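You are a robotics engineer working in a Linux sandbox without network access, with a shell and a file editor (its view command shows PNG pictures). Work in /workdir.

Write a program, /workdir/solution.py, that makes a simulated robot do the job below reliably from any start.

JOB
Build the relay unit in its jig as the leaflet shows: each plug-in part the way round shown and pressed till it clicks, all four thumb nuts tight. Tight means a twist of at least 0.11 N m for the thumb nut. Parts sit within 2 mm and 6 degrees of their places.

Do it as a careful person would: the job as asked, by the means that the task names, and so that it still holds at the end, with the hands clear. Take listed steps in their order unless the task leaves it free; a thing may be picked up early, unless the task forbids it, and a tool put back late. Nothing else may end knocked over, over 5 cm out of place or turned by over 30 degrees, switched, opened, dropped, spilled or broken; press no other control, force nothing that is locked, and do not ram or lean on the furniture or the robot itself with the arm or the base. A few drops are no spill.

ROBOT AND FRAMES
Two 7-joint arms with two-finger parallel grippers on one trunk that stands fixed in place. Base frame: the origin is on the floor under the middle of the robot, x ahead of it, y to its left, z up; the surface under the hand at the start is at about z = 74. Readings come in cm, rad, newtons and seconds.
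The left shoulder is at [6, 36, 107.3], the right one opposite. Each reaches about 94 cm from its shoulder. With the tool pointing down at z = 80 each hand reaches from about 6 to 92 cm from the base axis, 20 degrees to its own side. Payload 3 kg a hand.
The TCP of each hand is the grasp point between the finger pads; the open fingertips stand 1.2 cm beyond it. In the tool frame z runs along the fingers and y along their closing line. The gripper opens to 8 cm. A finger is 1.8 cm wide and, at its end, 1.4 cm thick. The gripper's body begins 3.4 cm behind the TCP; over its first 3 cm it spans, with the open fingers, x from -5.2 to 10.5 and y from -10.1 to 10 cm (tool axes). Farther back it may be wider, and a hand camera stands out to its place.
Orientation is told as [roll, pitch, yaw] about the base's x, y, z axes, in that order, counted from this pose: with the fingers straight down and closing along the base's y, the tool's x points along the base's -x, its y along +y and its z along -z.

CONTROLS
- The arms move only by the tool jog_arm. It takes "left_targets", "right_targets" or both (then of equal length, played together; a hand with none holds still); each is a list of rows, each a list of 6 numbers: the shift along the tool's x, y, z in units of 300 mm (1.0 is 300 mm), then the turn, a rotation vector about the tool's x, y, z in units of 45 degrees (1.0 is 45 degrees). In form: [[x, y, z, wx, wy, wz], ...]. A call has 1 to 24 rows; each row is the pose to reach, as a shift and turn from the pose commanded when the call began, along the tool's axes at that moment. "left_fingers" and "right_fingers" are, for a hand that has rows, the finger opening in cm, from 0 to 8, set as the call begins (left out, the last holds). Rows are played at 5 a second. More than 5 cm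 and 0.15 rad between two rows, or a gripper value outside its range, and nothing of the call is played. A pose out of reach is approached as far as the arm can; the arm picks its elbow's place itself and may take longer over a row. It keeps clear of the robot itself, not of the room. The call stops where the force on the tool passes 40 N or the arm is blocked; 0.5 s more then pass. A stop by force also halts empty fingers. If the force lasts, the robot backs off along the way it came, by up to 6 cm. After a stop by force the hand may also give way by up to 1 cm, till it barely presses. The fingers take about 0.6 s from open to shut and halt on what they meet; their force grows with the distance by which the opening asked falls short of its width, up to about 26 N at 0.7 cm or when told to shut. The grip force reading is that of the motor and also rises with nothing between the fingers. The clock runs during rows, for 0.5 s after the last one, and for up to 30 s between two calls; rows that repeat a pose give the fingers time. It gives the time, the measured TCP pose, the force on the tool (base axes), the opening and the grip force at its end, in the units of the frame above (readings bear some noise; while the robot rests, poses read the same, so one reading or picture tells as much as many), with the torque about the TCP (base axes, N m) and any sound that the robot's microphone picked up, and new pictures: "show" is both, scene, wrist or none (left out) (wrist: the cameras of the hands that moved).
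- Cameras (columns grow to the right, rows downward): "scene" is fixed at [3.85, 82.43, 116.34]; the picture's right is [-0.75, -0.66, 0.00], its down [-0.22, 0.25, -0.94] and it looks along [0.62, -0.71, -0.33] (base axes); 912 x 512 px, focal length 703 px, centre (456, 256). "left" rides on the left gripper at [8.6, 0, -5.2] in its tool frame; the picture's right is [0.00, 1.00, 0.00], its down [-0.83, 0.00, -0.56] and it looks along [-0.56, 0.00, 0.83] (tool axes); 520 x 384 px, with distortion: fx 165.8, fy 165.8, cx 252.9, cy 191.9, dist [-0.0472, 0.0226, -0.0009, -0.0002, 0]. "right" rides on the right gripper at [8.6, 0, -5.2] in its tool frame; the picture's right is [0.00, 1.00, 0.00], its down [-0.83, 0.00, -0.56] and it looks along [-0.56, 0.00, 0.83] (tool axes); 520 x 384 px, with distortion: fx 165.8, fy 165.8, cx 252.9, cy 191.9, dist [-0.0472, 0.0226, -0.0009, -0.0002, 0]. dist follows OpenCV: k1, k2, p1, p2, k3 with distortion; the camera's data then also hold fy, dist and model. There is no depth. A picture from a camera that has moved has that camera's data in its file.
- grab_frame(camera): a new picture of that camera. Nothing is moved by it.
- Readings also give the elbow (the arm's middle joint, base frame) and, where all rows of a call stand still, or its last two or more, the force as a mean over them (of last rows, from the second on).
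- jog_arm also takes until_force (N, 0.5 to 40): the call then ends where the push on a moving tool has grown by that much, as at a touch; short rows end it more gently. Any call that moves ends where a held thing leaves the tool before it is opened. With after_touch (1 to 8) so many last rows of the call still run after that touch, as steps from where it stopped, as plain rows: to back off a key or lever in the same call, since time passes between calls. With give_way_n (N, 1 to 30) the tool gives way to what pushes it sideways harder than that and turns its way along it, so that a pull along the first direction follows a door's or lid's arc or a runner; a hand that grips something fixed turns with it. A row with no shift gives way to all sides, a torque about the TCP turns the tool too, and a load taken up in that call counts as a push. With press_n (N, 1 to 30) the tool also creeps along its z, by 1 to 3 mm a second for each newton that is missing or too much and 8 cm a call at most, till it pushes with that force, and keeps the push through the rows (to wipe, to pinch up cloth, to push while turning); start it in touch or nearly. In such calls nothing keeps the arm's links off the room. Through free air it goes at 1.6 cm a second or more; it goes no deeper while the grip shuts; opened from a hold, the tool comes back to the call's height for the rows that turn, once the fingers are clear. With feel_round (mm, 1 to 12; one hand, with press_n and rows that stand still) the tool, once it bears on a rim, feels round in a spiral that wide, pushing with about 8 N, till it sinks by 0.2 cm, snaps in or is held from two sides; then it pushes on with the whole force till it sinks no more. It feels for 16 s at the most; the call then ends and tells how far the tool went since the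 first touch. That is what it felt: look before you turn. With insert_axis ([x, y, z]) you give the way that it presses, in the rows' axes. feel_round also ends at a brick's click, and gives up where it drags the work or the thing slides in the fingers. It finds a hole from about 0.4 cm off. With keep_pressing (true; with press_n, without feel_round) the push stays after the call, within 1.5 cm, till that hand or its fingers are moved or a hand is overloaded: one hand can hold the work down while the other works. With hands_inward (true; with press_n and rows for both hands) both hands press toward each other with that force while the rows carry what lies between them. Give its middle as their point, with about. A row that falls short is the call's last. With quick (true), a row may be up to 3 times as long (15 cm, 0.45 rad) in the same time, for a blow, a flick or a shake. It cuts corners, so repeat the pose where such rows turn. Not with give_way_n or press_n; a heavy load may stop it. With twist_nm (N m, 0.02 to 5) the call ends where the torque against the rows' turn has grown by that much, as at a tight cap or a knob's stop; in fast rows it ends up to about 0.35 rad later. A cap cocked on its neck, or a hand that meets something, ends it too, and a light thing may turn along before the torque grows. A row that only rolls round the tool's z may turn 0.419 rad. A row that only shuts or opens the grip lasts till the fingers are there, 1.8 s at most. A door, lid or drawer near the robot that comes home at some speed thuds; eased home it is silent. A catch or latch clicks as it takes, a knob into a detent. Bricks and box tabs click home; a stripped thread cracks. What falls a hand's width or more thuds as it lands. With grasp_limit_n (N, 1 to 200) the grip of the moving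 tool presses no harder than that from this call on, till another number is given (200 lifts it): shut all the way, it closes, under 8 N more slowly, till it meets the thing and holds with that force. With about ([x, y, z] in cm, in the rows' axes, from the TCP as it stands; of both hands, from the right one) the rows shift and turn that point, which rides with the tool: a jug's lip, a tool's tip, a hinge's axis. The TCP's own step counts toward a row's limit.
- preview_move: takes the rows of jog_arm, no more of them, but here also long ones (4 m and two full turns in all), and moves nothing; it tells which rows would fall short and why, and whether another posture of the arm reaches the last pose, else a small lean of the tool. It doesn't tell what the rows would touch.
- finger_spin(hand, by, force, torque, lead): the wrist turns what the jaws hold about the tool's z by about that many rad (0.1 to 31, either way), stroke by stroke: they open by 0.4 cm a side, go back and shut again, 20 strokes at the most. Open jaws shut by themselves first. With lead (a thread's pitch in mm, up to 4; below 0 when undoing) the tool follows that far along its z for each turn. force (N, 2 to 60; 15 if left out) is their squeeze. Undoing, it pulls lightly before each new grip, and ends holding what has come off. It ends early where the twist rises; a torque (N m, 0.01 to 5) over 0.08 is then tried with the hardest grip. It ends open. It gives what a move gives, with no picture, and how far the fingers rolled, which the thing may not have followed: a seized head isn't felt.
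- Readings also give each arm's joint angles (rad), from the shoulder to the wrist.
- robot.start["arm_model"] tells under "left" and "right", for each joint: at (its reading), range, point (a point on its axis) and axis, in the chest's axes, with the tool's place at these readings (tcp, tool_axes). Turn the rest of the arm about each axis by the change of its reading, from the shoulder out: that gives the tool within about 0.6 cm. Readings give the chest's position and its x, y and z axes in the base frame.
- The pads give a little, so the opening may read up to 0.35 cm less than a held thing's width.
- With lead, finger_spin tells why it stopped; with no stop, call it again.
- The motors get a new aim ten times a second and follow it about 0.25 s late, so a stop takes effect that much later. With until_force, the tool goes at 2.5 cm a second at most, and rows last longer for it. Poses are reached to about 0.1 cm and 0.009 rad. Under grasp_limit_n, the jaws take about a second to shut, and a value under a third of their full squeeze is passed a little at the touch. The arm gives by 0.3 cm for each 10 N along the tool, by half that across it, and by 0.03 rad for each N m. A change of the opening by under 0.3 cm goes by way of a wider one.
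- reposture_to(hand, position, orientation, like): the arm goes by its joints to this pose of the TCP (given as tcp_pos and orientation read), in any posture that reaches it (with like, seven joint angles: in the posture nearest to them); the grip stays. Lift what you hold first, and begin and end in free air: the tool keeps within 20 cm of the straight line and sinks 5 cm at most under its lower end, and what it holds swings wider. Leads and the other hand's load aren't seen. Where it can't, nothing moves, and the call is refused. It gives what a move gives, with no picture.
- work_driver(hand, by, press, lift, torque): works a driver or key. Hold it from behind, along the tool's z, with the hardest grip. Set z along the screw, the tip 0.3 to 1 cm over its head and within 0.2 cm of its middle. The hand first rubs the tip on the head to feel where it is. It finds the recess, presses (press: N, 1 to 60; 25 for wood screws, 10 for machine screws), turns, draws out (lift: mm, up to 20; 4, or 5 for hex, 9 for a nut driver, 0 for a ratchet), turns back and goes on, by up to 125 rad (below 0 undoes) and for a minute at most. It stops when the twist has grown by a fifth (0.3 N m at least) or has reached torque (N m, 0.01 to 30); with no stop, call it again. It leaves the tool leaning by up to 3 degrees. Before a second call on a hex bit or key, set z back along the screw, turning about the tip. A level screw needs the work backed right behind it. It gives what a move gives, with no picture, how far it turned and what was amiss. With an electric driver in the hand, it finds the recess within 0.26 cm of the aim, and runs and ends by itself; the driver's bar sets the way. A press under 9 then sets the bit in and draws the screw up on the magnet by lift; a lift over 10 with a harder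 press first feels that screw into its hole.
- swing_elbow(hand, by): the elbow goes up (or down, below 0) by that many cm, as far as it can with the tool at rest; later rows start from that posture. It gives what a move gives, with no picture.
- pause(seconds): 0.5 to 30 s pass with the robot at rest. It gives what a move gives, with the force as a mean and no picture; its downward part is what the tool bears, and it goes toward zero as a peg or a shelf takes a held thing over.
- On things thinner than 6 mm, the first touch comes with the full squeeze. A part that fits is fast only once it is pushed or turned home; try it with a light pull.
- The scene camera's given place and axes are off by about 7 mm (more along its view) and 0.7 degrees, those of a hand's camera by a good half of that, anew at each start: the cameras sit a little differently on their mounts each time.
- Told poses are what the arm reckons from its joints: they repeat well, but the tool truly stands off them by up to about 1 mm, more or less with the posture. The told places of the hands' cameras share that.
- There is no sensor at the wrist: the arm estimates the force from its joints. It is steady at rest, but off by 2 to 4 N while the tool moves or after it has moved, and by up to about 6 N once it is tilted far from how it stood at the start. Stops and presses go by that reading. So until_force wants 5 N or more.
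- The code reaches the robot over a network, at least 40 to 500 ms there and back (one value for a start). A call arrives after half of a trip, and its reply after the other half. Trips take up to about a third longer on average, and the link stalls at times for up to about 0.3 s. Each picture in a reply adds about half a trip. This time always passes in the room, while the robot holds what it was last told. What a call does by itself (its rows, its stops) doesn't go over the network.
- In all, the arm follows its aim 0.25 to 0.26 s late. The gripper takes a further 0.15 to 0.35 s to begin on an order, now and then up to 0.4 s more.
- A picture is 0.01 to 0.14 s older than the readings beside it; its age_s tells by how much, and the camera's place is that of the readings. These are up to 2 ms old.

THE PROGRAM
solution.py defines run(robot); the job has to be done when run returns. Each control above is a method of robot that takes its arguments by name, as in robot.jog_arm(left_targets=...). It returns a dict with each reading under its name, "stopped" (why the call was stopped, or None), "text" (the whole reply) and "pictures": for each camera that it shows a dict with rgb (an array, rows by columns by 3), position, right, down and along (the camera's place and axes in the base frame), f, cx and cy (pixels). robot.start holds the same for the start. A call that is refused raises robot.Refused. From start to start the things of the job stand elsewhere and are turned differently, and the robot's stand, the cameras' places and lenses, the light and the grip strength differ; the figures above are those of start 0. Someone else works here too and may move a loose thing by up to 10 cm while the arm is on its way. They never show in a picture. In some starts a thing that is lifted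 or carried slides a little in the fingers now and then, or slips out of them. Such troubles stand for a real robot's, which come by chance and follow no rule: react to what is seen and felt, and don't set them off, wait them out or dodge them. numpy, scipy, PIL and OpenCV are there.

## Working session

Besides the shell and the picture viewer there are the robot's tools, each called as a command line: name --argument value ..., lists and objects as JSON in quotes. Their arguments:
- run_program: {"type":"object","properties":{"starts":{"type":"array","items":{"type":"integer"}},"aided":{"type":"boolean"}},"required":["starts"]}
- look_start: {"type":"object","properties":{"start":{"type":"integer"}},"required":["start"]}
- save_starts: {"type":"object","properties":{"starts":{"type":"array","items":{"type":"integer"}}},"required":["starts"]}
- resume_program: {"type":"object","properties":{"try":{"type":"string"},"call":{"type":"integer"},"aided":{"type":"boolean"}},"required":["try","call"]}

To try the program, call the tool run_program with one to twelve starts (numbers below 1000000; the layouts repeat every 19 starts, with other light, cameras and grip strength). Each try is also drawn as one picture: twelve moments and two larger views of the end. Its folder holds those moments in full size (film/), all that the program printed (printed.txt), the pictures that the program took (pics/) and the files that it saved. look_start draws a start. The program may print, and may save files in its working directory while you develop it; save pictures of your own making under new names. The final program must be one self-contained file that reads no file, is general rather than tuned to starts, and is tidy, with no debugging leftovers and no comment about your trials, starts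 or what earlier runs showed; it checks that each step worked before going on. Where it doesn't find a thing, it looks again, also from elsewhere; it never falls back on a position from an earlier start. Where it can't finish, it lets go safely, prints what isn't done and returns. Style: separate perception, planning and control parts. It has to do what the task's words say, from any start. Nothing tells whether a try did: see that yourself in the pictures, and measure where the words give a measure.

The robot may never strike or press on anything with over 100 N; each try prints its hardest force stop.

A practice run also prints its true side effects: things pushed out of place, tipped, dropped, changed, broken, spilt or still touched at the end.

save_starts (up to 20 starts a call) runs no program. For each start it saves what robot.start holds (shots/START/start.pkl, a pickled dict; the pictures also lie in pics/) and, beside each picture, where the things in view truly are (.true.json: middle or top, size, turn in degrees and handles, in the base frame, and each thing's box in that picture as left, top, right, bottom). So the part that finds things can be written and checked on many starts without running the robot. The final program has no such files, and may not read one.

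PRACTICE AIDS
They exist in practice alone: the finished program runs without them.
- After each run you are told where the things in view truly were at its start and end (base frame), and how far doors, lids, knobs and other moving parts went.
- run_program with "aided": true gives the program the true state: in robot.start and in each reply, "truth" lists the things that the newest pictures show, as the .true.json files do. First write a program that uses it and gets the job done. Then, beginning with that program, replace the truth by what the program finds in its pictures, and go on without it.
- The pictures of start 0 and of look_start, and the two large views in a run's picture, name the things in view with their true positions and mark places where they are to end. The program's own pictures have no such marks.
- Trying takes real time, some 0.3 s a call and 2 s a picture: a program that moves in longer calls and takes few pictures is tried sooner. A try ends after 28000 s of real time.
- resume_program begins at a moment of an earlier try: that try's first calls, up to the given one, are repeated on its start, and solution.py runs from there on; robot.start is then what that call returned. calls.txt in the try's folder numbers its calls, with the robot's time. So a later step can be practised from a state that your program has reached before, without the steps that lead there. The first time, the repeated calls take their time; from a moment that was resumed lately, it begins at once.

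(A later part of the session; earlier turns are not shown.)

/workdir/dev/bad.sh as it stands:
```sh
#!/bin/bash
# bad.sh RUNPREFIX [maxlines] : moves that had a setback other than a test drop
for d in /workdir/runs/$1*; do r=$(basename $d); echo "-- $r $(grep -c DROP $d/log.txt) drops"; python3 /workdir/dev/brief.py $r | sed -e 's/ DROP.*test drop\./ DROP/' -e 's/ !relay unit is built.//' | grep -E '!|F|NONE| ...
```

run_program --starts '[34,35,36,37,40,41,43,44]' --aided true

```text
start 34: the program ran to its end; ended at 1636 s after 595 calls; force stops 0; side effects: none; picture: runs/028_start34/film.png
truly, at the start (base frame, cm): main board middle [80.4, 20.2, 76.4], turned -118.0 degrees; long spacer middle [41.4, -23.8, 76.0], turned -155.0 degrees; long spacer middle [70.9, -18.9, 76.0], turned -50.0 degrees; long spacer middle [33.7, -30.3, 76.0], turned -85.0 degrees; long spacer middle [45.2, -26.7, 76.0], turned -19.0 degrees; guard cover middle [65.8, -45.4, 75.6], turned -117.0 degrees; plug-in relay middle [58.1, 8.5, 74.6], turned 119.0 degrees; plug-in relay middle [64.5, 38.4, 75.5], turned -75.0 degrees; plug-in relay middle [75.8, 34.2, 75.5], turned 36.0 degrees; plug-in relay middle [33.0, 9.2, 75.5], turned -107.0 degrees; red fuse middle [73.2, -2.9, 75.3], turned 101.0 degrees; yellow fuse middle [47.0, -5.1, 75.3], turned 38.0 degrees; logic card middle [55.8, 17.6, 76.2], turned -90.0 degrees; power converter middle [50.2, 19.5, 75.8], turned -70.0 degrees; terminal plug middle [40.2, 1.3, 75.2], turned -119.0 degrees; terminal plug middle [38.8, -9.5, 75.2], turned 67.0 degrees
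truly, at the end (base frame, cm): main board middle [60.3, -6.1, 77.5], turned -90.0 degrees; long spacer middle [55.7, 1.8, 78.2], turned 134.0 degrees; long spacer middle [64.9, 1.1, 78.2], turned 24.0 degrees; long spacer middle [55.7, -13.9, 78.2], turned -64.0 degrees; long spacer middle [64.9, -13.1, 78.2], turned 15.0 degrees; guard cover middle [60.3, -6.0, 81.2], turned -90.0 degrees; plug-in relay middle [63.4, -7.6, 78.0], turned -89.0 degrees; plug-in relay middle [63.4, -1.6, 78.0], turned -90.0 degrees; plug-in relay middle [63.4, -4.6, 78.0], turned -90.0 degrees; plug-in relay middle [63.4, -10.6, 78.0], turned -89.0 degrees; red fuse middle [59.5, -2.4, 77.8], turned 90.0 degrees; yellow fuse middle [59.5, 0.3, 77.8], turned 90.0 degrees; logic card middle [59.5, -9.7, 78.2], turned -90.0 degrees; power converter middle [59.5, -12.6, 77.8], turned -90.0 degrees; terminal plug middle [55.9, -2.9, 77.7], turned -90.0 degrees; terminal plug middle [55.9, -9.3, 77.7], turned -90.0 degrees
The relay unit is built.

start 35: the program ran to its end; ended at 1443 s after 519 calls; force stops 0; side effects: none; picture: runs/028_start35/film.png
truly, at the start (base frame, cm): main board middle [79.4, 17.3, 76.5], turned -67.0 degrees; long spacer middle [64.6, -56.6, 76.0], turned 38.0 degrees; long spacer middle [44.9, -14.3, 76.0], turned -118.0 degrees; long spacer middle [60.2, -49.0, 76.0], turned 175.0 degrees; long spacer middle [50.1, -24.4, 76.0], turned 91.0 degrees; guard cover middle [68.6, -44.1, 75.9], turned 90.0 degrees; plug-in relay middle [47.7, 14.9, 76.0], turned 48.0 degrees; plug-in relay middle [72.9, -1.1, 75.5], turned -30.0 degrees; plug-in relay middle [48.0, 8.0, 76.0], turned -41.0 degrees; plug-in relay middle [38.4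, -16.7, 75.5], turned -68.0 degrees; red fuse middle [60.3, 2.4, 75.6], turned -3.0 degrees; yellow fuse middle [66.3, 32.9, 75.3], turned -81.0 degrees; logic card middle [55.8, 12.6, 76.2], turned -90.0 degrees; power converter middle [46.1, -2.6, 75.3], turned -126.0 degrees; terminal plug middle [39.3, -7.0, 75.2], turned 16.0 degrees; terminal plug middle [33.0, 16.6, 75.2], turned 129.0 degrees
truly, at the end (base frame, cm): main board middle [60.3, -11.1, 77.5], turned -90.0 degrees; long spacer middle [55.7, -18.9, 78.2], turned -123.0 degrees; long spacer middle [64.9, -18.1, 78.2], turned 161.0 degrees; long spacer middle [55.7, -3.2, 78.2], turned 72.0 degrees; guard cover middle [60.3, -11.0, 81.2], turned -90.0 degrees; plug-in relay middle [63.4, -15.6, 78.0], turned -90.0 degrees; plug-in relay middle [63.4, -12.6, 78.0], turned -90.0 degrees; plug-in relay middle [63.4, -9.6, 78.0], turned -90.0 degrees; plug-in relay middle [63.4, -6.6, 78.0], turned -90.0 degrees; red fuse middle [59.5, -7.4, 77.8], turned -90.0 degrees; yellow fuse middle [59.5, -4.7, 77.8], turned -90.0 degrees; logic card middle [59.5, -14.7, 78.2], turned -90.0 degrees; power converter middle [59.5, -17.6, 77.8], turned -89.0 degrees; terminal plug middle [55.9, -7.9, 77.7], turned -90.0 degrees; terminal plug middle [55.9, -14.3, 77.7], turned -90.0 degrees; thumb nut middle [64.9, -3.9, 81.1], turned 101.0 degrees
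The relay unit is built.

start 36: the program ran to its end; ended at 1534 s after 543 calls; force stops 0; side effects: none; picture: runs/028_start36/film.png
truly, at the start (base frame, cm): main board middle [73.8, 25.0, 76.5], turned -90.0 degrees; long spacer middle [48.8, 4.4, 76.0], turned -140.0 degrees; long spacer middle [36.4, -13.6, 76.0], turned -28.0 degrees; long spacer middle [50.7, -33.1, 76.5], turned -47.0 degrees; long spacer middle [61.0, -38.7, 76.0], turned 40.0 degrees; guard cover middle [67.3, -26.1, 76.0], turned -88.0 degrees; plug-in relay middle [84.6, 26.2, 75.5], turned -51.0 degrees; plug-in relay middle [72.8, 6.8, 75.5], turned 146.0 degrees; plug-in relay middle [55.2, 12.9, 75.5], turned -4.0 degrees; plug-in relay middle [44.2, 10.6, 75.5], turned -154.0 degrees; red fuse middle [62.5, 35.6, 75.6], turned -8.0 degrees; yellow fuse middle [41.1, 16.4, 75.3], turned 8.0 degrees; logic card middle [55.8, 22.6, 76.2], turned -90.0 degrees; power converter middle [52.1, 41.3, 75.3], turned 123.0 degrees; terminal plug middle [43.9, -1.6, 75.2], turned -124.0 degrees; terminal plug middle [49.6, -2.1, 75.2], turned 73.0 degrees
truly, at the end (base frame, cm): main board middle [60.4, -1.0, 77.5], turned -90.0 degrees; long spacer middle [65.0, -8.1, 78.2], turned -102.0 degrees; long spacer middle [55.7, -8.8, 78.2], turned -65.0 degrees; long spacer middle [55.7, 6.8, 78.2], turned -26.0 degrees; long spacer middle [64.9, 6.1, 78.2], turned -58.0 degrees; guard cover middle [60.3, -1.0, 81.2], turned -90.0 degrees; plug-in relay middle [63.5, 3.5, 78.0], turned -90.0 degrees; plug-in relay middle [63.5, -2.5, 78.0], turned -90.0 degrees; plug-in relay middle [63.5, -5.5, 78.0], turned -90.0 degrees; plug-in relay middle [63.5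, 0.5, 78.0], turned -90.0 degrees; red fuse middle [59.6, 2.8, 77.8], turned 90.0 degrees; yellow fuse middle [59.6, 5.5, 77.8], turned -90.0 degrees; logic card middle [59.6, -4.5, 78.2], turned -90.0 degrees; power converter middle [59.6, -7.4, 77.8], turned -90.0 degrees; terminal plug middle [56.0, 2.3, 77.7], turned -90.0 degrees; terminal plug middle [56.0, -4.1, 77.7], turned -90.0 degrees
The relay unit is built.

start 37: the program ran to its end; ended at 1913 s after 731 calls; force stops 0; side effects: none; picture: runs/028_start37/film.png
truly, at the start (base frame, cm): main board middle [67.5, 35.5, 75.8], turned -173.0 degrees; long spacer middle [76.8, -20.0, 76.0], turned 54.0 degrees; long spacer middle [80.5, -27.1, 76.0], turned 85.0 degrees; long spacer middle [50.4, -45.0, 76.0], turned -84.0 degrees; long spacer middle [47.1, -22.5, 76.0], turned 14.0 degrees; guard cover middle [71.3, -32.3, 76.0], turned -84.0 degrees; plug-in relay middle [41.8, 6.9, 75.5], turned 21.0 degrees; plug-in relay middle [46.6, 23.0, 75.5], turned 66.0 degrees; plug-in relay middle [77.2, 8.9, 75.5], turned 28.0 degrees; plug-in relay middle [52.2, -11.6, 75.5], turned 143.0 degrees; red fuse middle [56.4, 19.0, 75.8], turned 155.0 degrees; yellow fuse middle [51.7, 1.6, 75.3], turned -125.0 degrees; logic card middle [60.8, 17.6, 76.2], turned -90.0 degrees; power converter middle [49.4, -3.9, 75.3], turned -21.0 degrees; terminal plug middle [72.2, 18.7, 74.7], turned 116.0 degrees; terminal plug middle [52.6, 32.8, 74.7], turned -167.0 degrees
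truly, at the end (base frame, cm): main board middle [65.4, -6.0, 77.5], turned -90.0 degrees; long spacer middle [69.9, 1.0, 78.2], turned -43.0 degrees; long spacer middle [60.7, -13.9, 78.2], turned 62.0 degrees; long spacer middle [69.9, -13.1, 78.2], turned 16.0 degrees; long spacer middle [60.7, 1.8, 78.2], turned -90.0 degrees; guard cover middle [65.3, -6.0, 81.2], turned -90.0 degrees; plug-in relay middle [68.5, -4.5, 78.0], turned -90.0 degrees; plug-in relay middle [68.5, -10.5, 78.0], turned -90.0 degrees; plug-in relay middle [68.5, -7.5, 78.0], turned -90.0 degrees; plug-in relay middle [68.5, -1.5, 78.0], turned -90.0 degrees; red fuse middle [64.6, -2.4, 77.8], turned -90.0 degrees; yellow fuse middle [64.5, 0.3, 77.8], turned -90.0 degrees; logic card middle [64.6, -9.7, 78.2], turned -90.0 degrees; power converter middle [64.6, -12.6, 77.8], turned -89.0 degrees; terminal plug middle [61.0, -9.3, 77.7], turned -90.0 degrees; terminal plug middle [61.0, -2.9, 77.7], turned -90.0 degrees
The relay unit is built.

start 40: the program ran to its end; ended at 1590 s after 555 calls; force stops 0; side effects: none; picture: runs/028_start40/film.png
truly, at the start (base frame, cm): main board middle [69.5, 29.0, 75.5], turned -22.0 degrees; long spacer middle [56.2, -25.1, 76.0], turned 25.0 degrees; long spacer middle [37.2, -36.2, 76.0], turned 109.0 degrees; long spacer middle [77.1, -45.8, 76.0], turned -37.0 degrees; long spacer middle [41.9, -48.6, 76.0], turned 166.0 degrees; guard cover middle [66.4, -35.3, 76.0], turned -90.0 degrees; plug-in relay middle [36.7, 7.7, 75.5], turned -175.0 degrees; plug-in relay middle [42.6, 0.5, 75.5], turned -179.0 degrees; plug-in relay middle [71.1, -8.8, 75.5], turned 76.0 degrees; plug-in relay middle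 [81.3, 15.1, 75.5], turned 33.0 degrees; red fuse middle [35.4, 13.1, 75.3], turned -86.0 degrees; yellow fuse middle [51.6, -12.8, 75.3], turned 7.0 degrees; logic card middle [55.8, 12.6, 76.2], turned -90.0 degrees; power converter middle [42.0, -6.0, 75.3], turned 162.0 degrees; terminal plug middle [51.1, -2.6, 75.3], turned -152.0 degrees; terminal plug middle [37.2, 29.1, 75.2], turned -159.0 degrees
truly, at the end (base frame, cm): main board middle [60.3, -11.0, 77.5], turned -90.0 degrees; long spacer middle [64.9, -18.0, 78.2], turned 59.0 degrees; long spacer middle [55.7, -18.7, 78.2], turned 90.0 degrees; long spacer middle [55.8, -3.1, 78.2], turned 175.0 degrees; guard cover middle [60.3, -10.9, 81.2], turned -90.0 degrees; plug-in relay middle [63.4, -15.5, 78.0], turned -91.0 degrees; plug-in relay middle [63.4, -6.5, 78.0], turned -90.0 degrees; plug-in relay middle [63.4, -9.5, 78.0], turned -91.0 degrees; plug-in relay middle [63.4, -12.5, 78.0], turned -91.0 degrees; red fuse middle [59.5, -7.2, 77.8], turned 89.0 degrees; yellow fuse middle [59.5, -4.5, 77.8], turned 90.0 degrees; logic card middle [59.5, -14.5, 78.2], turned -90.0 degrees; power converter middle [59.4, -17.4, 77.8], turned -91.0 degrees; terminal plug middle [55.9, -7.7, 77.7], turned -90.0 degrees; terminal plug middle [55.9, -14.1, 77.7], turned -91.0 degrees; thumb nut middle [55.7, -18.7, 81.1], turned 163.0 degrees
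The relay unit is built.

start 41: the program ran to its end; ended at 1742 s after 621 calls; force stops 0; side effects: none; picture: runs/028_start41/film.png
truly, at the start (base frame, cm): main board middle [70.6, 34.4, 76.2], turned -17.0 degrees; long spacer middle [69.0, 13.7, 76.0], turned 155.0 degrees; long spacer middle [49.0, -24.9, 76.5], turned 22.0 degrees; long spacer middle [51.5, -21.5, 76.5], turned -21.0 degrees; long spacer middle [45.9, -15.5, 76.0], turned 169.0 degrees; guard cover middle [65.6, -37.1, 75.7], turned 66.0 degrees; plug-in relay middle [45.9, 10.5, 75.5], turned -78.0 degrees; plug-in relay middle [34.5, 27.1, 75.5], turned 78.0 degrees; plug-in relay middle [91.9, 20.7, 75.5], turned -33.0 degrees; plug-in relay middle [56.0, -14.4, 75.5], turned -85.0 degrees; red fuse middle [56.8, 20.4, 75.8], turned 86.0 degrees; yellow fuse middle [50.0, 0.4, 75.3], turned 47.0 degrees; logic card middle [55.8, 22.6, 76.2], turned -90.0 degrees; power converter middle [74.1, 7.6, 75.3], turned 56.0 degrees; terminal plug middle [38.1, 10.1, 75.2], turned 133.0 degrees; terminal plug middle [42.4, -0.6, 75.2], turned -89.0 degrees
truly, at the end (base frame, cm): main board middle [60.3, -0.9, 77.5], turned -90.0 degrees; long spacer middle [64.9, 6.1, 78.2], turned 13.0 degrees; long spacer middle [55.7, 6.9, 78.2], turned -19.0 degrees; long spacer middle [64.9, -8.0, 78.2], turned 31.0 degrees; long spacer middle [55.6, -8.7, 78.2], turned 128.0 degrees; guard cover middle [60.3, -1.0, 81.2], turned -90.0 degrees; plug-in relay middle [63.4, 0.6, 78.0], turned -90.0 degrees; plug-in relay middle [63.4, -5.4, 78.0], turned -90.0 degrees; plug-in relay middle [63.4, -2.4, 78.0], turned -91.0 degrees; plug-in relay middle [63.4,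 3.6, 78.0], turned -91.0 degrees; red fuse middle [59.5, 2.8, 77.8], turned 90.0 degrees; yellow fuse middle [59.5, 5.5, 77.8], turned 89.0 degrees; logic card middle [59.5, -4.5, 78.2], turned -90.0 degrees; power converter middle [59.5, -7.4, 77.8], turned -90.0 degrees; terminal plug middle [55.9, 2.3, 77.7], turned -90.0 degrees; terminal plug middle [55.9, -4.1, 77.7], turned -90.0 degrees
The relay unit is built.

start 43: the program ran to its end; ended at 2065 s after 689 calls; force stops 0; side effects: none; picture: runs/028_start43/film.png
truly, at the start (base frame, cm): main board middle [55.3, 37.4, 76.0], turned -17.0 degrees; long spacer middle [49.9, -10.0, 76.0], turned 28.0 degrees; long spacer middle [55.4, -18.5, 76.0], turned -168.0 degrees; long spacer middle [41.6, -25.0, 76.0], turned -24.0 degrees; long spacer middle [72.7, -12.8, 76.0], turned 124.0 degrees; guard cover middle [66.3, -32.8, 76.0], turned -90.0 degrees; plug-in relay middle [70.4, 6.1, 75.5], turned 91.0 degrees; plug-in relay middle [46.7, 9.0, 75.5], turned 78.0 degrees; plug-in relay middle [71.6, 10.6, 75.5], turned -106.0 degrees; plug-in relay middle [82.8, 17.1, 75.5], turned -93.0 degrees; red fuse middle [45.3, -4.2, 75.3], turned 19.0 degrees; yellow fuse middle [46.8, 3.2, 75.3], turned -6.0 degrees; logic card middle [55.8, 17.6, 76.2], turned -90.0 degrees; power converter middle [36.7, 4.5, 75.3], turned 119.0 degrees; terminal plug middle [82.2, 23.8, 75.2], turned -11.0 degrees; terminal plug middle [72.1, -2.3, 75.2], turned 170.0 degrees
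truly, at the end (base frame, cm): main board middle [60.3, -6.0, 77.5], turned -90.0 degrees; long spacer middle [55.7, 1.9, 78.2], turned -92.0 degrees; long spacer middle [64.8, -13.0, 78.2], turned -146.0 degrees; long spacer middle [55.7, -13.8, 78.2], turned -55.0 degrees; long spacer middle [65.0, 1.1, 78.2], turned 135.0 degrees; guard cover middle [60.3, -5.9, 81.2], turned -90.0 degrees; plug-in relay middle [63.4, -10.5, 78.0], turned -90.0 degrees; plug-in relay middle [63.4, -7.5, 78.0], turned -91.0 degrees; plug-in relay middle [63.4, -4.5, 78.0], turned -90.0 degrees; plug-in relay middle [63.5, -1.5, 78.0], turned -90.0 degrees; red fuse middle [59.6, -2.3, 77.8], turned -90.0 degrees; yellow fuse middle [59.6, 0.4, 77.8], turned -91.0 degrees; logic card middle [59.5, -9.6, 78.2], turned -90.0 degrees; power converter middle [59.5, -12.5, 77.8], turned -90.0 degrees; terminal plug middle [55.9, -9.2, 77.7], turned -90.0 degrees; terminal plug middle [56.0, -2.8, 77.7], turned -90.0 degrees
The relay unit is built.

start 44: the program ran to its end; ended at 1714 s after 631 calls; force stops 0; side effects: none; picture: runs/028_start44/film.png
truly, at the start (base frame, cm): main board middle [79.7, 28.2, 76.4], turned 168.0 degrees; long spacer middle [54.8, -25.6, 76.5], turned -161.0 degrees; long spacer middle [73.8, -41.6, 76.0], turned 128.0 degrees; long spacer middle [73.0, 1.1, 76.0], turned 48.0 degrees; long spacer middle [50.6, -23.2, 76.5], turned -127.0 degrees; guard cover middle [67.1, -26.8, 76.0], turned -96.0 degrees; plug-in relay middle [45.5, 7.7, 75.5], turned -114.0 degrees; plug-in relay middle [72.8, 7.7, 75.5], turned -152.0 degrees; plug-in relay middle [55.9, 36.7, 74.6], turned 71.0 degrees; plug-in relay middle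 [64.8, 41.0, 75.5], turned 172.0 degrees; red fuse middle [40.5, 31.7, 75.3], turned 103.0 degrees; yellow fuse middle [30.5, 11.7, 75.3], turned 29.0 degrees; logic card middle [55.8, 22.6, 76.2], turned -90.0 degrees; power converter middle [33.3, 5.0, 75.3], turned 15.0 degrees; terminal plug middle [59.9, 19.6, 75.7], turned 14.0 degrees; terminal plug middle [39.3, -11.9, 75.2], turned -30.0 degrees
truly, at the end (base frame, cm): main board middle [60.3, -0.9, 77.5], turned -90.0 degrees; long spacer middle [64.9, -8.0, 78.2], turned -110.0 degrees; long spacer middle [64.9, 6.2, 78.2], turned -139.0 degrees; long spacer middle [55.7, -8.7, 78.2], turned 19.0 degrees; long spacer middle [55.6, 6.8, 78.2], turned -113.0 degrees; guard cover middle [60.3, -1.0, 81.2], turned -90.0 degrees; plug-in relay middle [63.4, -5.4, 78.0], turned -90.0 degrees; plug-in relay middle [63.4, 3.6, 78.0], turned -90.0 degrees; plug-in relay middle [63.4, -2.4, 78.0], turned -90.0 degrees; plug-in relay middle [63.4, 0.6, 78.0], turned -90.0 degrees; red fuse middle [59.5, 2.8, 77.8], turned 90.0 degrees; yellow fuse middle [59.5, 5.5, 77.8], turned 89.0 degrees; logic card middle [59.5, -4.5, 78.2], turned -90.0 degrees; power converter middle [59.5, -7.4, 77.8], turned -90.0 degrees; terminal plug middle [55.9, -4.1, 77.7], turned -91.0 degrees; terminal plug middle [55.9, 2.3, 77.7], turned -90.0 degrees
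The relay unit is built.
```

```bash
cd /workdir && ls runs | tail -12 && bash dev/bad.sh 028 2>&1 | cut -c1-220 | tail -60; grep -c pop runs/028*/log.txt; wc -l src/*.py
```

```text
024_start39
025_start39
026_start31
027_start38
028_start34
028_start35
028_start36
028_start37
028_start40
028_start41
028_start43
028_start44
-- 028_start34 0 drops
#161 l:relay(32.4,-12.0,74.7)L90>L0 d0.6 w2.9 51/39 v39q.98L90 !otherwise than it seemed.
-- 028_start35 0 drops
-- 028_start36 0 drops
-- 028_start37 0 drops
#288 l:plug(72.2,18.8,74.8)L90>L90 d0.6 w2.4 0/0 v61q.96L90 !otherwise than it seemed.
#302 l:plug(72.1,18.8,74.8)L90>L90 d0.6 w2.4 0/0 v65q.94L90 !thing left the tool.
#321 D69 v72q.96L90 l:plug(59.9,8.0,74.8)L90>L90 d1.1 w2.4 0/0 v75q.99L90 v72q.00L90 !otherwise than it seemed.
#570 r:nut(50.6,-19.4,74.7)L0>seat d0.9 w2.0 0/0 v123q.91L0 !out of the fingers.
-- 028_start40 0 drops
-- 028_start41 0 drops
#306 l:plug(42.4,-0.6,75.1)L0>seat d0.6 w3.1 0/0 v63q.19L5 !longer where it was.
-- 028_start43 0 drops
#471 r:nut(49.6,-15.2,74.6)L0>seat d0.9 w2.0 0/0 v98q.95L0 !out of the fingers.
-- 028_start44 0 drops
#141 l:relay(56.0,36.7,74.6)L90>L90 d0.8 w2.9 0/0 v34q.89L90 !otherwise than it seemed.
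#588 l:nut(38.1,5.0,74.7)L50>L0 d0.8 w2.0 14/36 v116q.94L0 !otherwise than it seemed.
runs/028_start34/log.txt:0
runs/028_start35/log.txt:0
runs/028_start36/log.txt:0
runs/028_start37/log.txt:0
runs/028_start40/log.txt:0
runs/028_start41/log.txt:0
runs/028_start43/log.txt:0
runs/028_start44/log.txt:0
   251 src/a_geometry.py
   154 src/b_catalogue.py
   252 src/c_views.py
   345 src/d_finding.py
   128 src/e_scene.py
   161 src/f_planning.py
   363 src/g_grips.py
   177 src/h_control.py
   352 src/i_skills.py
   188 src/j_job.py
  2371 total
```

```bash
cd /workdir && cp -r src backup/src_0055
```

```text
(no output)
```

```bash
cd /workdir && cat src/h_control.py src/i_skills.py
```

```text
# =============================================================================================
# Control
# =============================================================================================

ROW_UNITS = np.array([30, 30, 30, np.pi / 4, np.pi / 4, np.pi / 4])
MOST_ROWS = 24
USUAL_JOINTS = [-0.5, -0.3, 0.0, 2.5, 0.0, 0.9, -0.5]
SPIN_TORQUE, PROOF_TORQUES, THREAD_LEAD = 0.16, (0.22, 0.14), 0.8


class Setback(Exception):
    """A step did not go as planned; it may be tried again after a fresh look."""


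class NoWay(Setback):
    """An arm can't get to where it was sent."""


class DeadEnd(Setback):
    """A setback that another try is unlikely to mend."""


class Link:
    """The calls to the robot, its newest readings, and how often it heard a catch snap shut or pop open."""

    def __init__(self, robot):
        self.robot, self.readings, self.snaps, self.pops = robot, dict(robot.start), 0, 0

    def call(self, control, **arguments):
        try:
            reply = getattr(self.robot, control)(**arguments)
        except self.robot.Refused as refusal:
            raise Setback(f'{control} was refused: {refusal}') from refusal
        self.readings.update(reply)
        heard = ' '.join(line for line in reply['text'].splitlines() if line.startswith('heard'))
        self.snaps, self.pops = self.snaps + heard.count('snap'), self.pops + heard.count('pop')
        return reply


class Arm:
    """Moves one hand to poses in the base frame. Its bias makes it agree with the other arm."""

    def __init__(self, link, side):
        self.link, self.side = link, side
        self.reach, self.bias = Reach(side, link.readings), np.zeros(3)
        self.aim = self.tool

    def reading(self, name):
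        return np.array(self.link.readings[f'{self.side}_{name}'])

    @property
    def tool(self):
        rotation = Rotation.from_euler('xyz', self.reading('orientation')).as_matrix()
        return pose(rotation, self.reading('tcp_pos') + self.bias) @ DOWN

    @property
    def opening(self):
        return float(self.reading('gripper_width'))

    def add_bias(self, offset):
        self.bias, self.aim = self.bias + offset, shift(*offset) @ self.aim

    def play(self, poses, opening=None, **options):
        """One call through the poses; keeps track of the pose that the robot is commanded to."""
        rows = [(step_between(self.aim, each) / ROW_UNITS).tolist() for each in poses]
        if opening is not None:
            options[f'{self.side}_fingers'] = float(np.clip(opening, 0, 8))
        reply = self.link.call('jog_arm', **{f'{self.side}_targets': rows}, **options)
        miss = step_between(poses[-1], self.tool)
        if reply['stopped'] or 'press_n' in options or length(miss[:3]) > 0.5 or length(miss[3:]) > 0.03:
            self.aim = self.tool
        else:
            drift = min(1.0, 0.25 + separation(self.aim, poses[-1])[0] / 25)
            self.aim = poses[-1] @ from_step(miss * np.repeat([drift, 0.3], 3))
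        return reply

    def follow(self, poses, opening=None, settle=1):
        """Moves through the poses, and raises if the hand doesn't get there."""
        poses = [*poses, *[poses[-1]] * settle]
        for first in range(0, len(poses), MOST_ROWS):
            batch = poses[first:first + MOST_ROWS]
            reply = self.play(batch, opening)
            distance, angle = separation(self.tool, batch[-1])
            if reply['stopped']:
                raise (DeadEnd if 'force' in reply['stopped'] else Setback)(reply['stopped'].split(';')[0])
            if distance > 0.9 or angle > 3:
                raise NoWay(f'the {self.side} hand fell short')

    def line(self, goal, stride):
        step = step_between(self.aim, goal)
        count = int(np.ceil(max(length(step[:3]) / stride, length(step[3:]) / 0.1, 1)))
        return [self.aim @ from_step(step * (k + 1) / count) for k in range(count)]

    def move(self, goal, stride=1.5, opening=None, settle=1):
        self.follow(self.line(goal, stride), opening, settle)

    def travel(self, corners, stride, opening=None):
        """Follows a route, setting off and arriving gently."""
        steps = [corners[0], *along_path(corners, stride, 0.13)]
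        if len(steps) > 2:
            steps = [steps[0], 0.6 * steps[0] + 0.4 * steps[1], *steps[1:-1],
                     0.4 * steps[-2] + 0.6 * steps[-1], steps[-1]]
        self.follow([from_coordinates(values) for values in steps[1:] or steps], opening, settle=2)

    def can_travel(self, corners):
        """Asks the robot whether the arm, from its present posture, can follow a route."""
        steps, rows = along_path(corners, 2, 0.08) or corners, [np.zeros(6)]
        for index in np.unique(np.linspace(0, len(steps) - 1, MOST_ROWS).round().astype(int)):
            step = step_between(self.aim, from_coordinates(steps[index]))
            long_way = np.r_[step[:3], step[3:] - 2 * np.pi * unit(step[3:])]
            rows.append(min((step, long_way), key=lambda row: length(row - rows[-1])))
        reply = self.link.call('preview_move', **{f'{self.side}_targets': (rows[1:] / ROW_UNITS).tolist()})
        return 'fall short' not in reply['text']

    def is_contorted(self):
        return abs(self.reading('joint angles')[[2, 4]]).max() > 0.7

    def raise_elbow(self):
        self.link.call('swing_elbow', hand=self.side, by=20)
        self.aim = self.tool

    def unwind_to(self, tool):
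        """Goes to a pose by the joints, into the usual posture with the elbow up."""
        orientation = Rotation.from_matrix((tool @ DOWN)[:3, :3]).as_euler('xyz')
        self.link.call('reposture_to', hand=self.side, position=(tool[:3, 3] - self.bias).tolist(),
                       orientation=orientation.tolist(), like=USUAL_JOINTS)
        self.aim = self.tool

    def swing_to(self, goal):
        """Goes straight to a pose through air that is known to be free."""
        self.travel([self.reach.coordinates(tool) for tool in (self.aim, goal)], 4.5)

    def set_fingers(self, opening):
        self.play([self.aim], opening)

    def feel(self, goal, force, stride=0.3):
        """Moves towards a pose till something pushes back; tells whether something did."""
        poses = self.line(goal, stride)
        return any(self.play(poses[first:first + MOST_ROWS], until_force=force)['stopped']
                   for first in range(0, len(poses), MOST_ROWS))

    def feel_round(self, force):
        """Presses down and feels round for the hole under what the hand holds."""
        self.play([self.aim] * 3, press_n=force, feel_round=4, insert_axis=(-self.aim[2, :3]).tolist())

    def spin(self, angle):
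        """Turns a nut on by up to so many rad; tells whether it came to a stop."""
        reply = self.link.call('finger_spin', hand=self.side, by=angle, force=22, torque=SPIN_TORQUE, lead=THREAD_LEAD)
        self.aim = self.tool
        return 'torque' in (reply['stopped'] or '')

    def twist(self, torque):
        """Turns a nut slowly on with the hardest grip, and lets go; tells whether it withstood so many N m."""
        start, opening = self.aim, self.opening
        self.set_fingers(0)
        reply = self.play([start @ turn(Z, 0.6 * (k + 1)) for k in range(MOST_ROWS)], twist_nm=torque)
        self.set_fingers(opening)
        self.move(start)
        return any(word in (reply['stopped'] or '') for word in ('twist', 'torque'))


class Camera:
    """Takes pictures with one hand's camera."""

    def __init__(self, arm):
        self.arm, self.mount, self.offsets, self.gains = arm, np.eye(4), [], np.ones(3, np.float32)

    def look(self, scene=None):
        arm = self.arm
        picture = arm.link.call('grab_frame', camera=arm.side)['pictures'][arm.side]
        self.offsets.append(picture['position'] + arm.bias - (arm.tool @ HAND_CAMERA)[:3, 3])
        view = View(picture, arm.side, arm.opening, np.mean(self.offsets, 0) - arm.bias, self.mount)
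        if scene:
            view.gains = self.gains = mat_gains(view, scene.bench, scene.things(), self.gains)
        return view


def rest_pose(arm):
    return shift(38, 58 * arm.reach.sign, 102) @ DOWN


class Hand:
    """An arm and its camera at work in the scene, keeping clear of what is in it."""

    def __init__(self, camera, scene):
        self.arm, self.camera, self.scene = camera.arm, camera, scene
        self.part, self.held = None, None

    def clearance(self, *more):
        return Clearance(self.arm.reach, [*self.scene.things(self.part), *more])

    def try_to_go(self, goal, opening=None, low=False, then=()):
        """Takes a free way to a pose from which the arm can go on to the poses in then, if there is one.

        Unless low, the way also passes over any loose part whose place is not known.
        """
        arm, clearance, widest = self.arm, self.clearance(), max(opening or 0, self.arm.opening)
        if widest > arm.opening + 0.1 and clearance.of_fingers(arm.aim, widest) < 0.5:
            arm.move(shift(z=4) @ arm.aim)
        load = self.part and Bulk([(self.part.kind.shape, self.held)])
        floor = 0 if low else self.scene.clutter_top
        for route in itertools.islice(clearance.routes(arm.aim, goal, opening or widest, load, floor), 4):
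            if arm.can_travel([*route, *map(arm.reach.coordinates, then)]):
                arm.travel(route, 4.5 if load is None else 1.8 if self.part.kind.is_plate else 3.0, opening)
                return True
        return False

    def go(self, goal, opening=None, low=False, then=()):
        """Goes to a pose; where the arm's posture is in the way, it mends that first."""
        if self.try_to_go(goal, opening, low, then):
            return
        if self.part:
            self.arm.raise_elbow()
        else:
            self.park()
        if not self.try_to_go(goal, opening, False, then):
            raise NoWay(f'the {self.arm.side} hand finds no free way')

    def park(self):
        arm, rest = self.arm, rest_pose(self.arm)
        if separation(arm.aim, rest)[0] > 2 and not self.try_to_go(rest):
            with contextlib.suppress(Setback):
                arm.move(shift(z=rest[2, 3] - arm.aim[2, 3]) @ arm.aim, 3)
            arm.unwind_to(rest)
        if arm.is_contorted():
            with contextlib.suppress(Setback):
                arm.unwind_to(rest)

    def look(self):
        return self.camera.look(self.scene)

    def look_at(self, point, distance, yaw, pitch):
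        """A picture of a point from about the wished direction, or None if the camera can't get there."""
        clutter = BENCH_TOP, shift(z=self.scene.clutter_top - 1 - self.scene.bench[2, 3]) @ self.scene.bench
        viewpoints = itertools.islice(self.clearance(clutter).viewpoints(point, distance, yaw, pitch), 5)
        return self.look() if any(self.try_to_go(tool, 8.0) for tool in viewpoints) else None

    def look_round(self, point, distance):
        """Pictures of a point from three sides."""
        views = [self.look_at(point, distance, -self.arm.reach.sign * yaw, pitch)
                 for yaw, pitch in ((-30, 10), (30, 32), (110, 10))]
        return [view for view in views if view]

    def aim_for(self, tool, view):
        """The command that brings the tool to a pose, allowing for how far it stood off at the picture."""
        return tool @ inverse(view.tool) @ self.arm.aim

    def holds(self):
        return self.arm.opening > 0.3

    def check_hold(self):
        if not self.holds():
            raise Setback(f'the {self.part.kind.name} slipped out of the fingers')

    def look_at_load(self):
        """Takes a picture and finds in it how the part sits in the fingers."""
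        self.check_hold()
        view = self.look()
        fit = fit_in_hand(view, self.part.kind, self.held, self.scene.things(self.part))
        self.held = fit.pose if fit.support > 0.4 else self.held
        self.part.pose = view.tool @ self.held
        return view

    def let_go(self, depth=1.5):
        """Opens just enough to free the part, and draws back from it."""
        arm = self.arm
        if self.part:
            self.part.pose, self.part = usual_twin(self.part.kind, arm.tool @ self.held), None
        arm.set_fingers(arm.opening + RELEASE_SLACK + 0.05)
        arm.move(arm.aim @ shift(z=-depth - 2), 1.0, settle=2)

    def press_in(self, part):
        """Presses a plug-in part down in its socket with the shut fingertips; tells whether they felt it."""
        arm, judge = self.arm, GripJudge(self.arm.reach, self.scene, part)
        top = part.pose @ shift(z=part.kind.shape.high[2] + FINGERTIP)
        tool = min((top @ turn(Z, yaw) @ DOWN for yaw in range(0, 360, 90)), key=lambda each: judge.put_cost(each, 0))
        arm.set_fingers(0)
        self.go(shift(z=3.5) @ tool, then=[tool])
        arm.move(shift(z=0.8) @ tool, 1.0)
        is_there = arm.feel(shift(z=-0.7) @ tool, 9, 0.15)
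        arm.move(shift(z=3.5) @ tool)
        return is_there

    def put_down_here(self):
        """Lowers the held part, if there is one, onto whatever is under it, and lets go."""
        if self.part:
            self.arm.feel(shift(z=self.scene.bench[2, 3] - self.arm.aim[2, 3]) @ self.arm.aim, 5)
            self.let_go()


class Handling:
    """Carries out one transfer, and checks each of its steps."""

    def __init__(self, hand, transfer):
        self.hand, self.arm, self.scene, self.transfer = hand, hand.arm, hand.scene, transfer
        self.part, self.kind, self.grip = transfer.part, transfer.part.kind, transfer.grip
        self.origin, self.working_at, self.snaps_before = self.part.pose, None, hand.arm.link.snaps

    def judge(self):
        return GripJudge(self.arm.reach, self.scene, self.part)

    def opening(self):
        return self.judge().opening_for(self.part.pose @ self.grip.tool, self.grip.width)

    def run(self):
        self.working_at = self.origin @ self.grip.tool
        self.reach_round(self.close_look())
        stud = self.kind is THUMB_NUT and self.scene.seat_under(self.part)
        if stud:
            self.tighten()
            self.check_seated(nearest_twin(self.kind, self.scene.jig @ shift(*stud), self.part.pose), stud)
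            return
        self.grasp()
        if self.transfer.seat is None:
            self.set_down(self.transfer.goal)
        else:
            self.check_seated(self.fit(), self.transfer.seat)

    def hover(self, side_looks):
        """Comes to just over the part, with pictures from some places beside that and, last, from there."""
        hand, tool = self.hand, self.part.pose @ self.grip.tool
        opening, clearance = self.opening(), hand.clearance()
        above, views = tool @ shift(z=-self.grip.depth - 2), []
        for offset in ((-7, 0, 0), (-3, 6, 0), (-3, -6, 0), (0, 6, -4), (0, -6, -4), (-5, 0, -5)):
            beside = shift(z=3) @ above @ shift(*offset)
            if (len(views) < side_looks and clearance.of_all(beside, opening) > 1.0
                    and hand.try_to_go(beside, opening, bool(views))):
                views.append(hand.look())
        hand.go(above, opening, bool(views), then=[tool])
        return [*views, hand.look()]

    def close_look(self):
        """Hovers over the part and makes sure of its pose. Gives the picture taken from there."""
        part = self.part
        for side_looks in (1, 3) if lean(part.pose) < 4 else (3,):
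            part.pose = self.origin
            views = self.hover(side_looks)
            quality = self.scene.confirm(views, part)
            if not 0.3 < quality < CERTAIN:
                break
        if quality < LIKELY or self.scene.lacks(views[-1], part):
            self.scene.lose(part)
            raise Setback(f'the {self.kind.name} is no longer where it was')
        self.origin = part.pose = self.workable_pose(nearest_twin(self.kind, part.pose, self.origin))
        if self.transfer.seat and self.kind.marks and mark_contrast(views, self.kind, part.pose, ()) < 0.1:
            raise Setback(f'the marks on the {self.kind.name} do not show')
        return views[-1]

    def workable_pose(self, seen):
        """A pose that agrees with the one seen, as far as pictures can tell, and leaves room for the grip."""
        grip, middle = self.grip, shift(*self.kind.shape.middle)
        x, y, _ = ((seen - self.origin) @ middle)[:3, 3]
        swing = turn_about((self.origin @ middle)[:3, 3], Z, heading((seen @ inverse(self.origin))[:, 0]))
        if np.less(separation(self.origin @ grip.tool, seen @ grip.tool), (1.0, 12)).all():
            for place in (seen, shift(x, y) @ swing @ self.origin, self.origin):
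                if (np.less(separation(place @ middle, seen @ middle), (0.18, 6)).all()
                        and np.isfinite(self.judge().pick_cost(place @ grip.tool, grip.width, slack=0.06))):
                    return place
        raise Setback(f'the {self.kind.name} lies otherwise than it seemed')

    def reach_round(self, view):
        """Brings the open fingers down round the part."""
        arm, grip = self.arm, self.grip
        target = self.hand.aim_for(self.part.pose @ grip.tool, view)
        arm.move(target @ shift(z=-grip.depth - 0.6), opening=self.opening())
        if arm.feel(target, 8) and separation(arm.tool, target)[0] > 0.25:
            arm.move(target @ shift(z=-grip.depth - 2))
            self.scene.doubt(self.part.middle)
            raise Setback(f'the fingers met something beside the {self.kind.name}')

    def grasp(self):
        hand, arm, grip = self.hand, self.arm, self.grip
        self.part.views = ()
        arm.set_fingers(0)
        is_as_planned = min(0.78 * grip.width, grip.width - 0.45) < arm.opening < grip.width + 0.3
        if not hand.holds() or grip.is_square and not is_as_planned:
            arm.set_fingers(max(arm.opening, grip.width))
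            hand.let_go(grip.depth)
            self.scene.lose(self.part)
            raise Setback(f'the fingers did not close squarely on the {self.kind.name}')
        miss = step_between(arm.tool, self.part.pose @ grip.tool)
        hand.part, hand.held = self.part, from_step(miss * [1, 0, 1, 0, 1, 0]) @ inverse(grip.tool)
        hand.held[1, 3] -= carry(hand.held, self.kind.handle.centre)[1]
        self.lift()
        hand.check_hold()

    def lift(self):
        self.part.pose = self.arm.tool @ self.hand.held
        self.arm.move(shift(z=lift_for(self.scene, self.part)) @ self.arm.aim, 0.9)

    def set_down(self, goal):
        """Lowers the held part onto the bench and lets go of it."""
        hand, arm = self.hand, self.arm
        tool, ground = goal @ inverse(hand.held), Bulk([(self.kind.shape, goal)]).low[2]
        self.working_at = tool
        hand.go(shift(z=2.5) @ tool, then=[tool])
        view = hand.look_at_load() if self.grip.is_square else hand.look()
        too_low = ground - Bulk([(self.kind.shape, tool @ hand.held)]).low[2]
        target = hand.aim_for(tool, view)
        arm.move(shift(z=max(too_low, 0) + (0.6 if self.grip.is_square else 1.2)) @ target, 1.0)
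        arm.feel(shift(z=-0.25) @ target, 5, 0.1)
        hand.let_go(self.grip.depth)
        self.part.pose = shift(*self.part.middle[:2], ground) @ on_level(self.kind, levelled(self.part.pose))

    def line_up(self):
        """Brings the part to just above its socket or stud. Gives the seat's pose and the command for it."""
        hand, part = self.hand, self.part
        for height in (0.5, 0.25):
            view = hand.look_at_load()
            goal = nearest_twin(self.kind, self.scene.seat_pose([view], part, self.transfer.seat), part.pose)
            tool = goal @ inverse(hand.held)
            if not np.isfinite(self.judge().put_cost(tool, self.arm.opening, slack=0.2)):
                raise Setback(f'the {self.kind.name} has slid too far in the fingers')
            target = hand.aim_for(tool, view)
            above = shift(z=self.arm.aim[2, 3] - target[2, 3]) @ target
            if separation(above, self.arm.aim)[0] > 0.3:
                self.arm.move(above, 1.0)
            self.arm.move(shift(z=self.kind.entry + height) @ target, 1.0, settle=2)
        return goal, target

    def height_over(self, goal):
        return (self.arm.tool @ self.hand.held)[2, 3] - goal[2, 3]

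    def has_clicked(self):
        return self.kind.clicks and self.arm.link.snaps > self.snaps_before

    def press_home(self, goal, target):
        """Pushes the part down into its seat; tells whether it got there."""
        def is_home():
            return self.has_clicked() if self.kind.clicks else self.height_over(goal) < 0.2

        self.arm.feel(shift(z=max(self.kind.entry - 1.2, -0.5)) @ target, 6, 0.15)
        if self.kind.entry - 1.0 > self.height_over(goal) > 0.2:
            self.arm.feel(shift(z=-0.3) @ target, 7)
        if not is_home():
            self.hand.check_hold()
            self.arm.feel_round(18 if self.kind.clicks else 5)
        return is_home()

    def start_nut(self, goal, target):
        """Sets the nut on the tip of its stud; tells whether it sank onto it."""
        self.arm.feel(target, 5, 0.12)
        self.hand.check_hold()
        if self.height_over(goal) > self.kind.entry - 0.1:
            self.arm.feel_round(4)
        if self.height_over(goal) < 0.15:
            raise DeadEnd('the thumb nut does not meet the thread')
        return self.height_over(goal) < self.kind.entry - 0.1

    def tighten(self):
        """Spins the nut down its stud, and then proves with a slow twist that it is tight."""
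        arm, facing, self.hand.part = self.arm, self.arm.aim[:3, :3], None
        try:
            for spins in range(1, 6):
                if arm.spin(18) or spins >= 3:
                    arm.move(pose(facing, arm.aim[:3, 3]))
                    if any(map(arm.twist, PROOF_TORQUES)):
                        return
        finally:
            self.hand.let_go(self.grip.depth)
        raise DeadEnd('the thumb nut did not get tight')

    def fit(self):
        """Puts the held part into its seat and lets go of it. Gives the seat's pose."""
        hand, kind = self.hand, self.kind
        height = kind.entry + (2.8 if kind.clicks else 2)
        tool = self.working_at = self.transfer.goal @ inverse(hand.held)
        hand.go(shift(z=height) @ tool, then=[tool])
        for _ in range(3):
            goal, target = self.line_up()
            if kind is THUMB_NUT and self.start_nut(goal, target):
                self.tighten()
                return goal
            if kind is not THUMB_NUT and self.press_home(goal, target):
                hand.let_go(self.grip.depth)
                return goal
            self.arm.move(shift(z=target[2, 3] + height - self.arm.aim[2, 3]) @ self.arm.aim, 0.7, settle=2)
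        raise Setback(f'the {kind.name} does not go into its seat')

    def check_seated(self, goal, seat):
        """Counts the part as fitted if it clicked home, or if the pictures show it in its seat."""
        self.part.pose = goal
        if not (self.kind.clicks or self.scene.shows([self.hand.look()], self.part)
                or self.scene.shows(self.hand.look_round(self.part.middle, 16), self.part)):
            self.scene.lose(self.part)
            raise Setback(f'the {self.kind.name} does not show in its seat')
        self.scene.mark_fitted(self.part, seat)

    def resting_places(self):
        """Poses on the bench in which the held part can be left, the most useful first."""
        planner = TransferPlanner([self.arm.reach], self.scene, self.part)
        grip = Grip(inverse(self.hand.held), self.arm.opening, self.grip.depth, 0)
        for place in (*[self.transfer.goal] * 3, self.origin, self.origin, DOWN @ self.hand.held):
            _, goal, _ = planner.set_down(self.judge(), grip, on_level(self.kind, place), for_good=True)
            if goal is not None:
                yield goal
        yield self.origin

    def take_stock(self, setback):
        """Notes a mishap, and the loss of the part if it has left the fingers. Tells whether it is still held."""
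        hand = self.hand
        self.scene.mishaps.append((self.arm.side, self.working_at, MOST_MISHAPS if isinstance(setback, NoWay) else 1))
        if hand.part:
            self.arm.set_fingers(0)
            self.part.pose = self.arm.tool @ hand.held
            if not hand.holds():
                hand.part = None
                self.scene.lose(self.part, self.origin)
        return hand.part is not None

    def recover(self, setback):
        """Frees the hand after a setback, by standing a part that it still holds on the bench."""
        if not self.take_stock(setback):
            return
        if self.has_clicked():
            self.hand.let_go(self.grip.depth)
            return
        with contextlib.suppress(Setback):
            self.lift()
        for goal in self.resting_places():
            try:
                self.set_down(goal)
                return
            except Setback as another:
                if not self.take_stock(another):
                    return
        self.hand.put_down_here()
```

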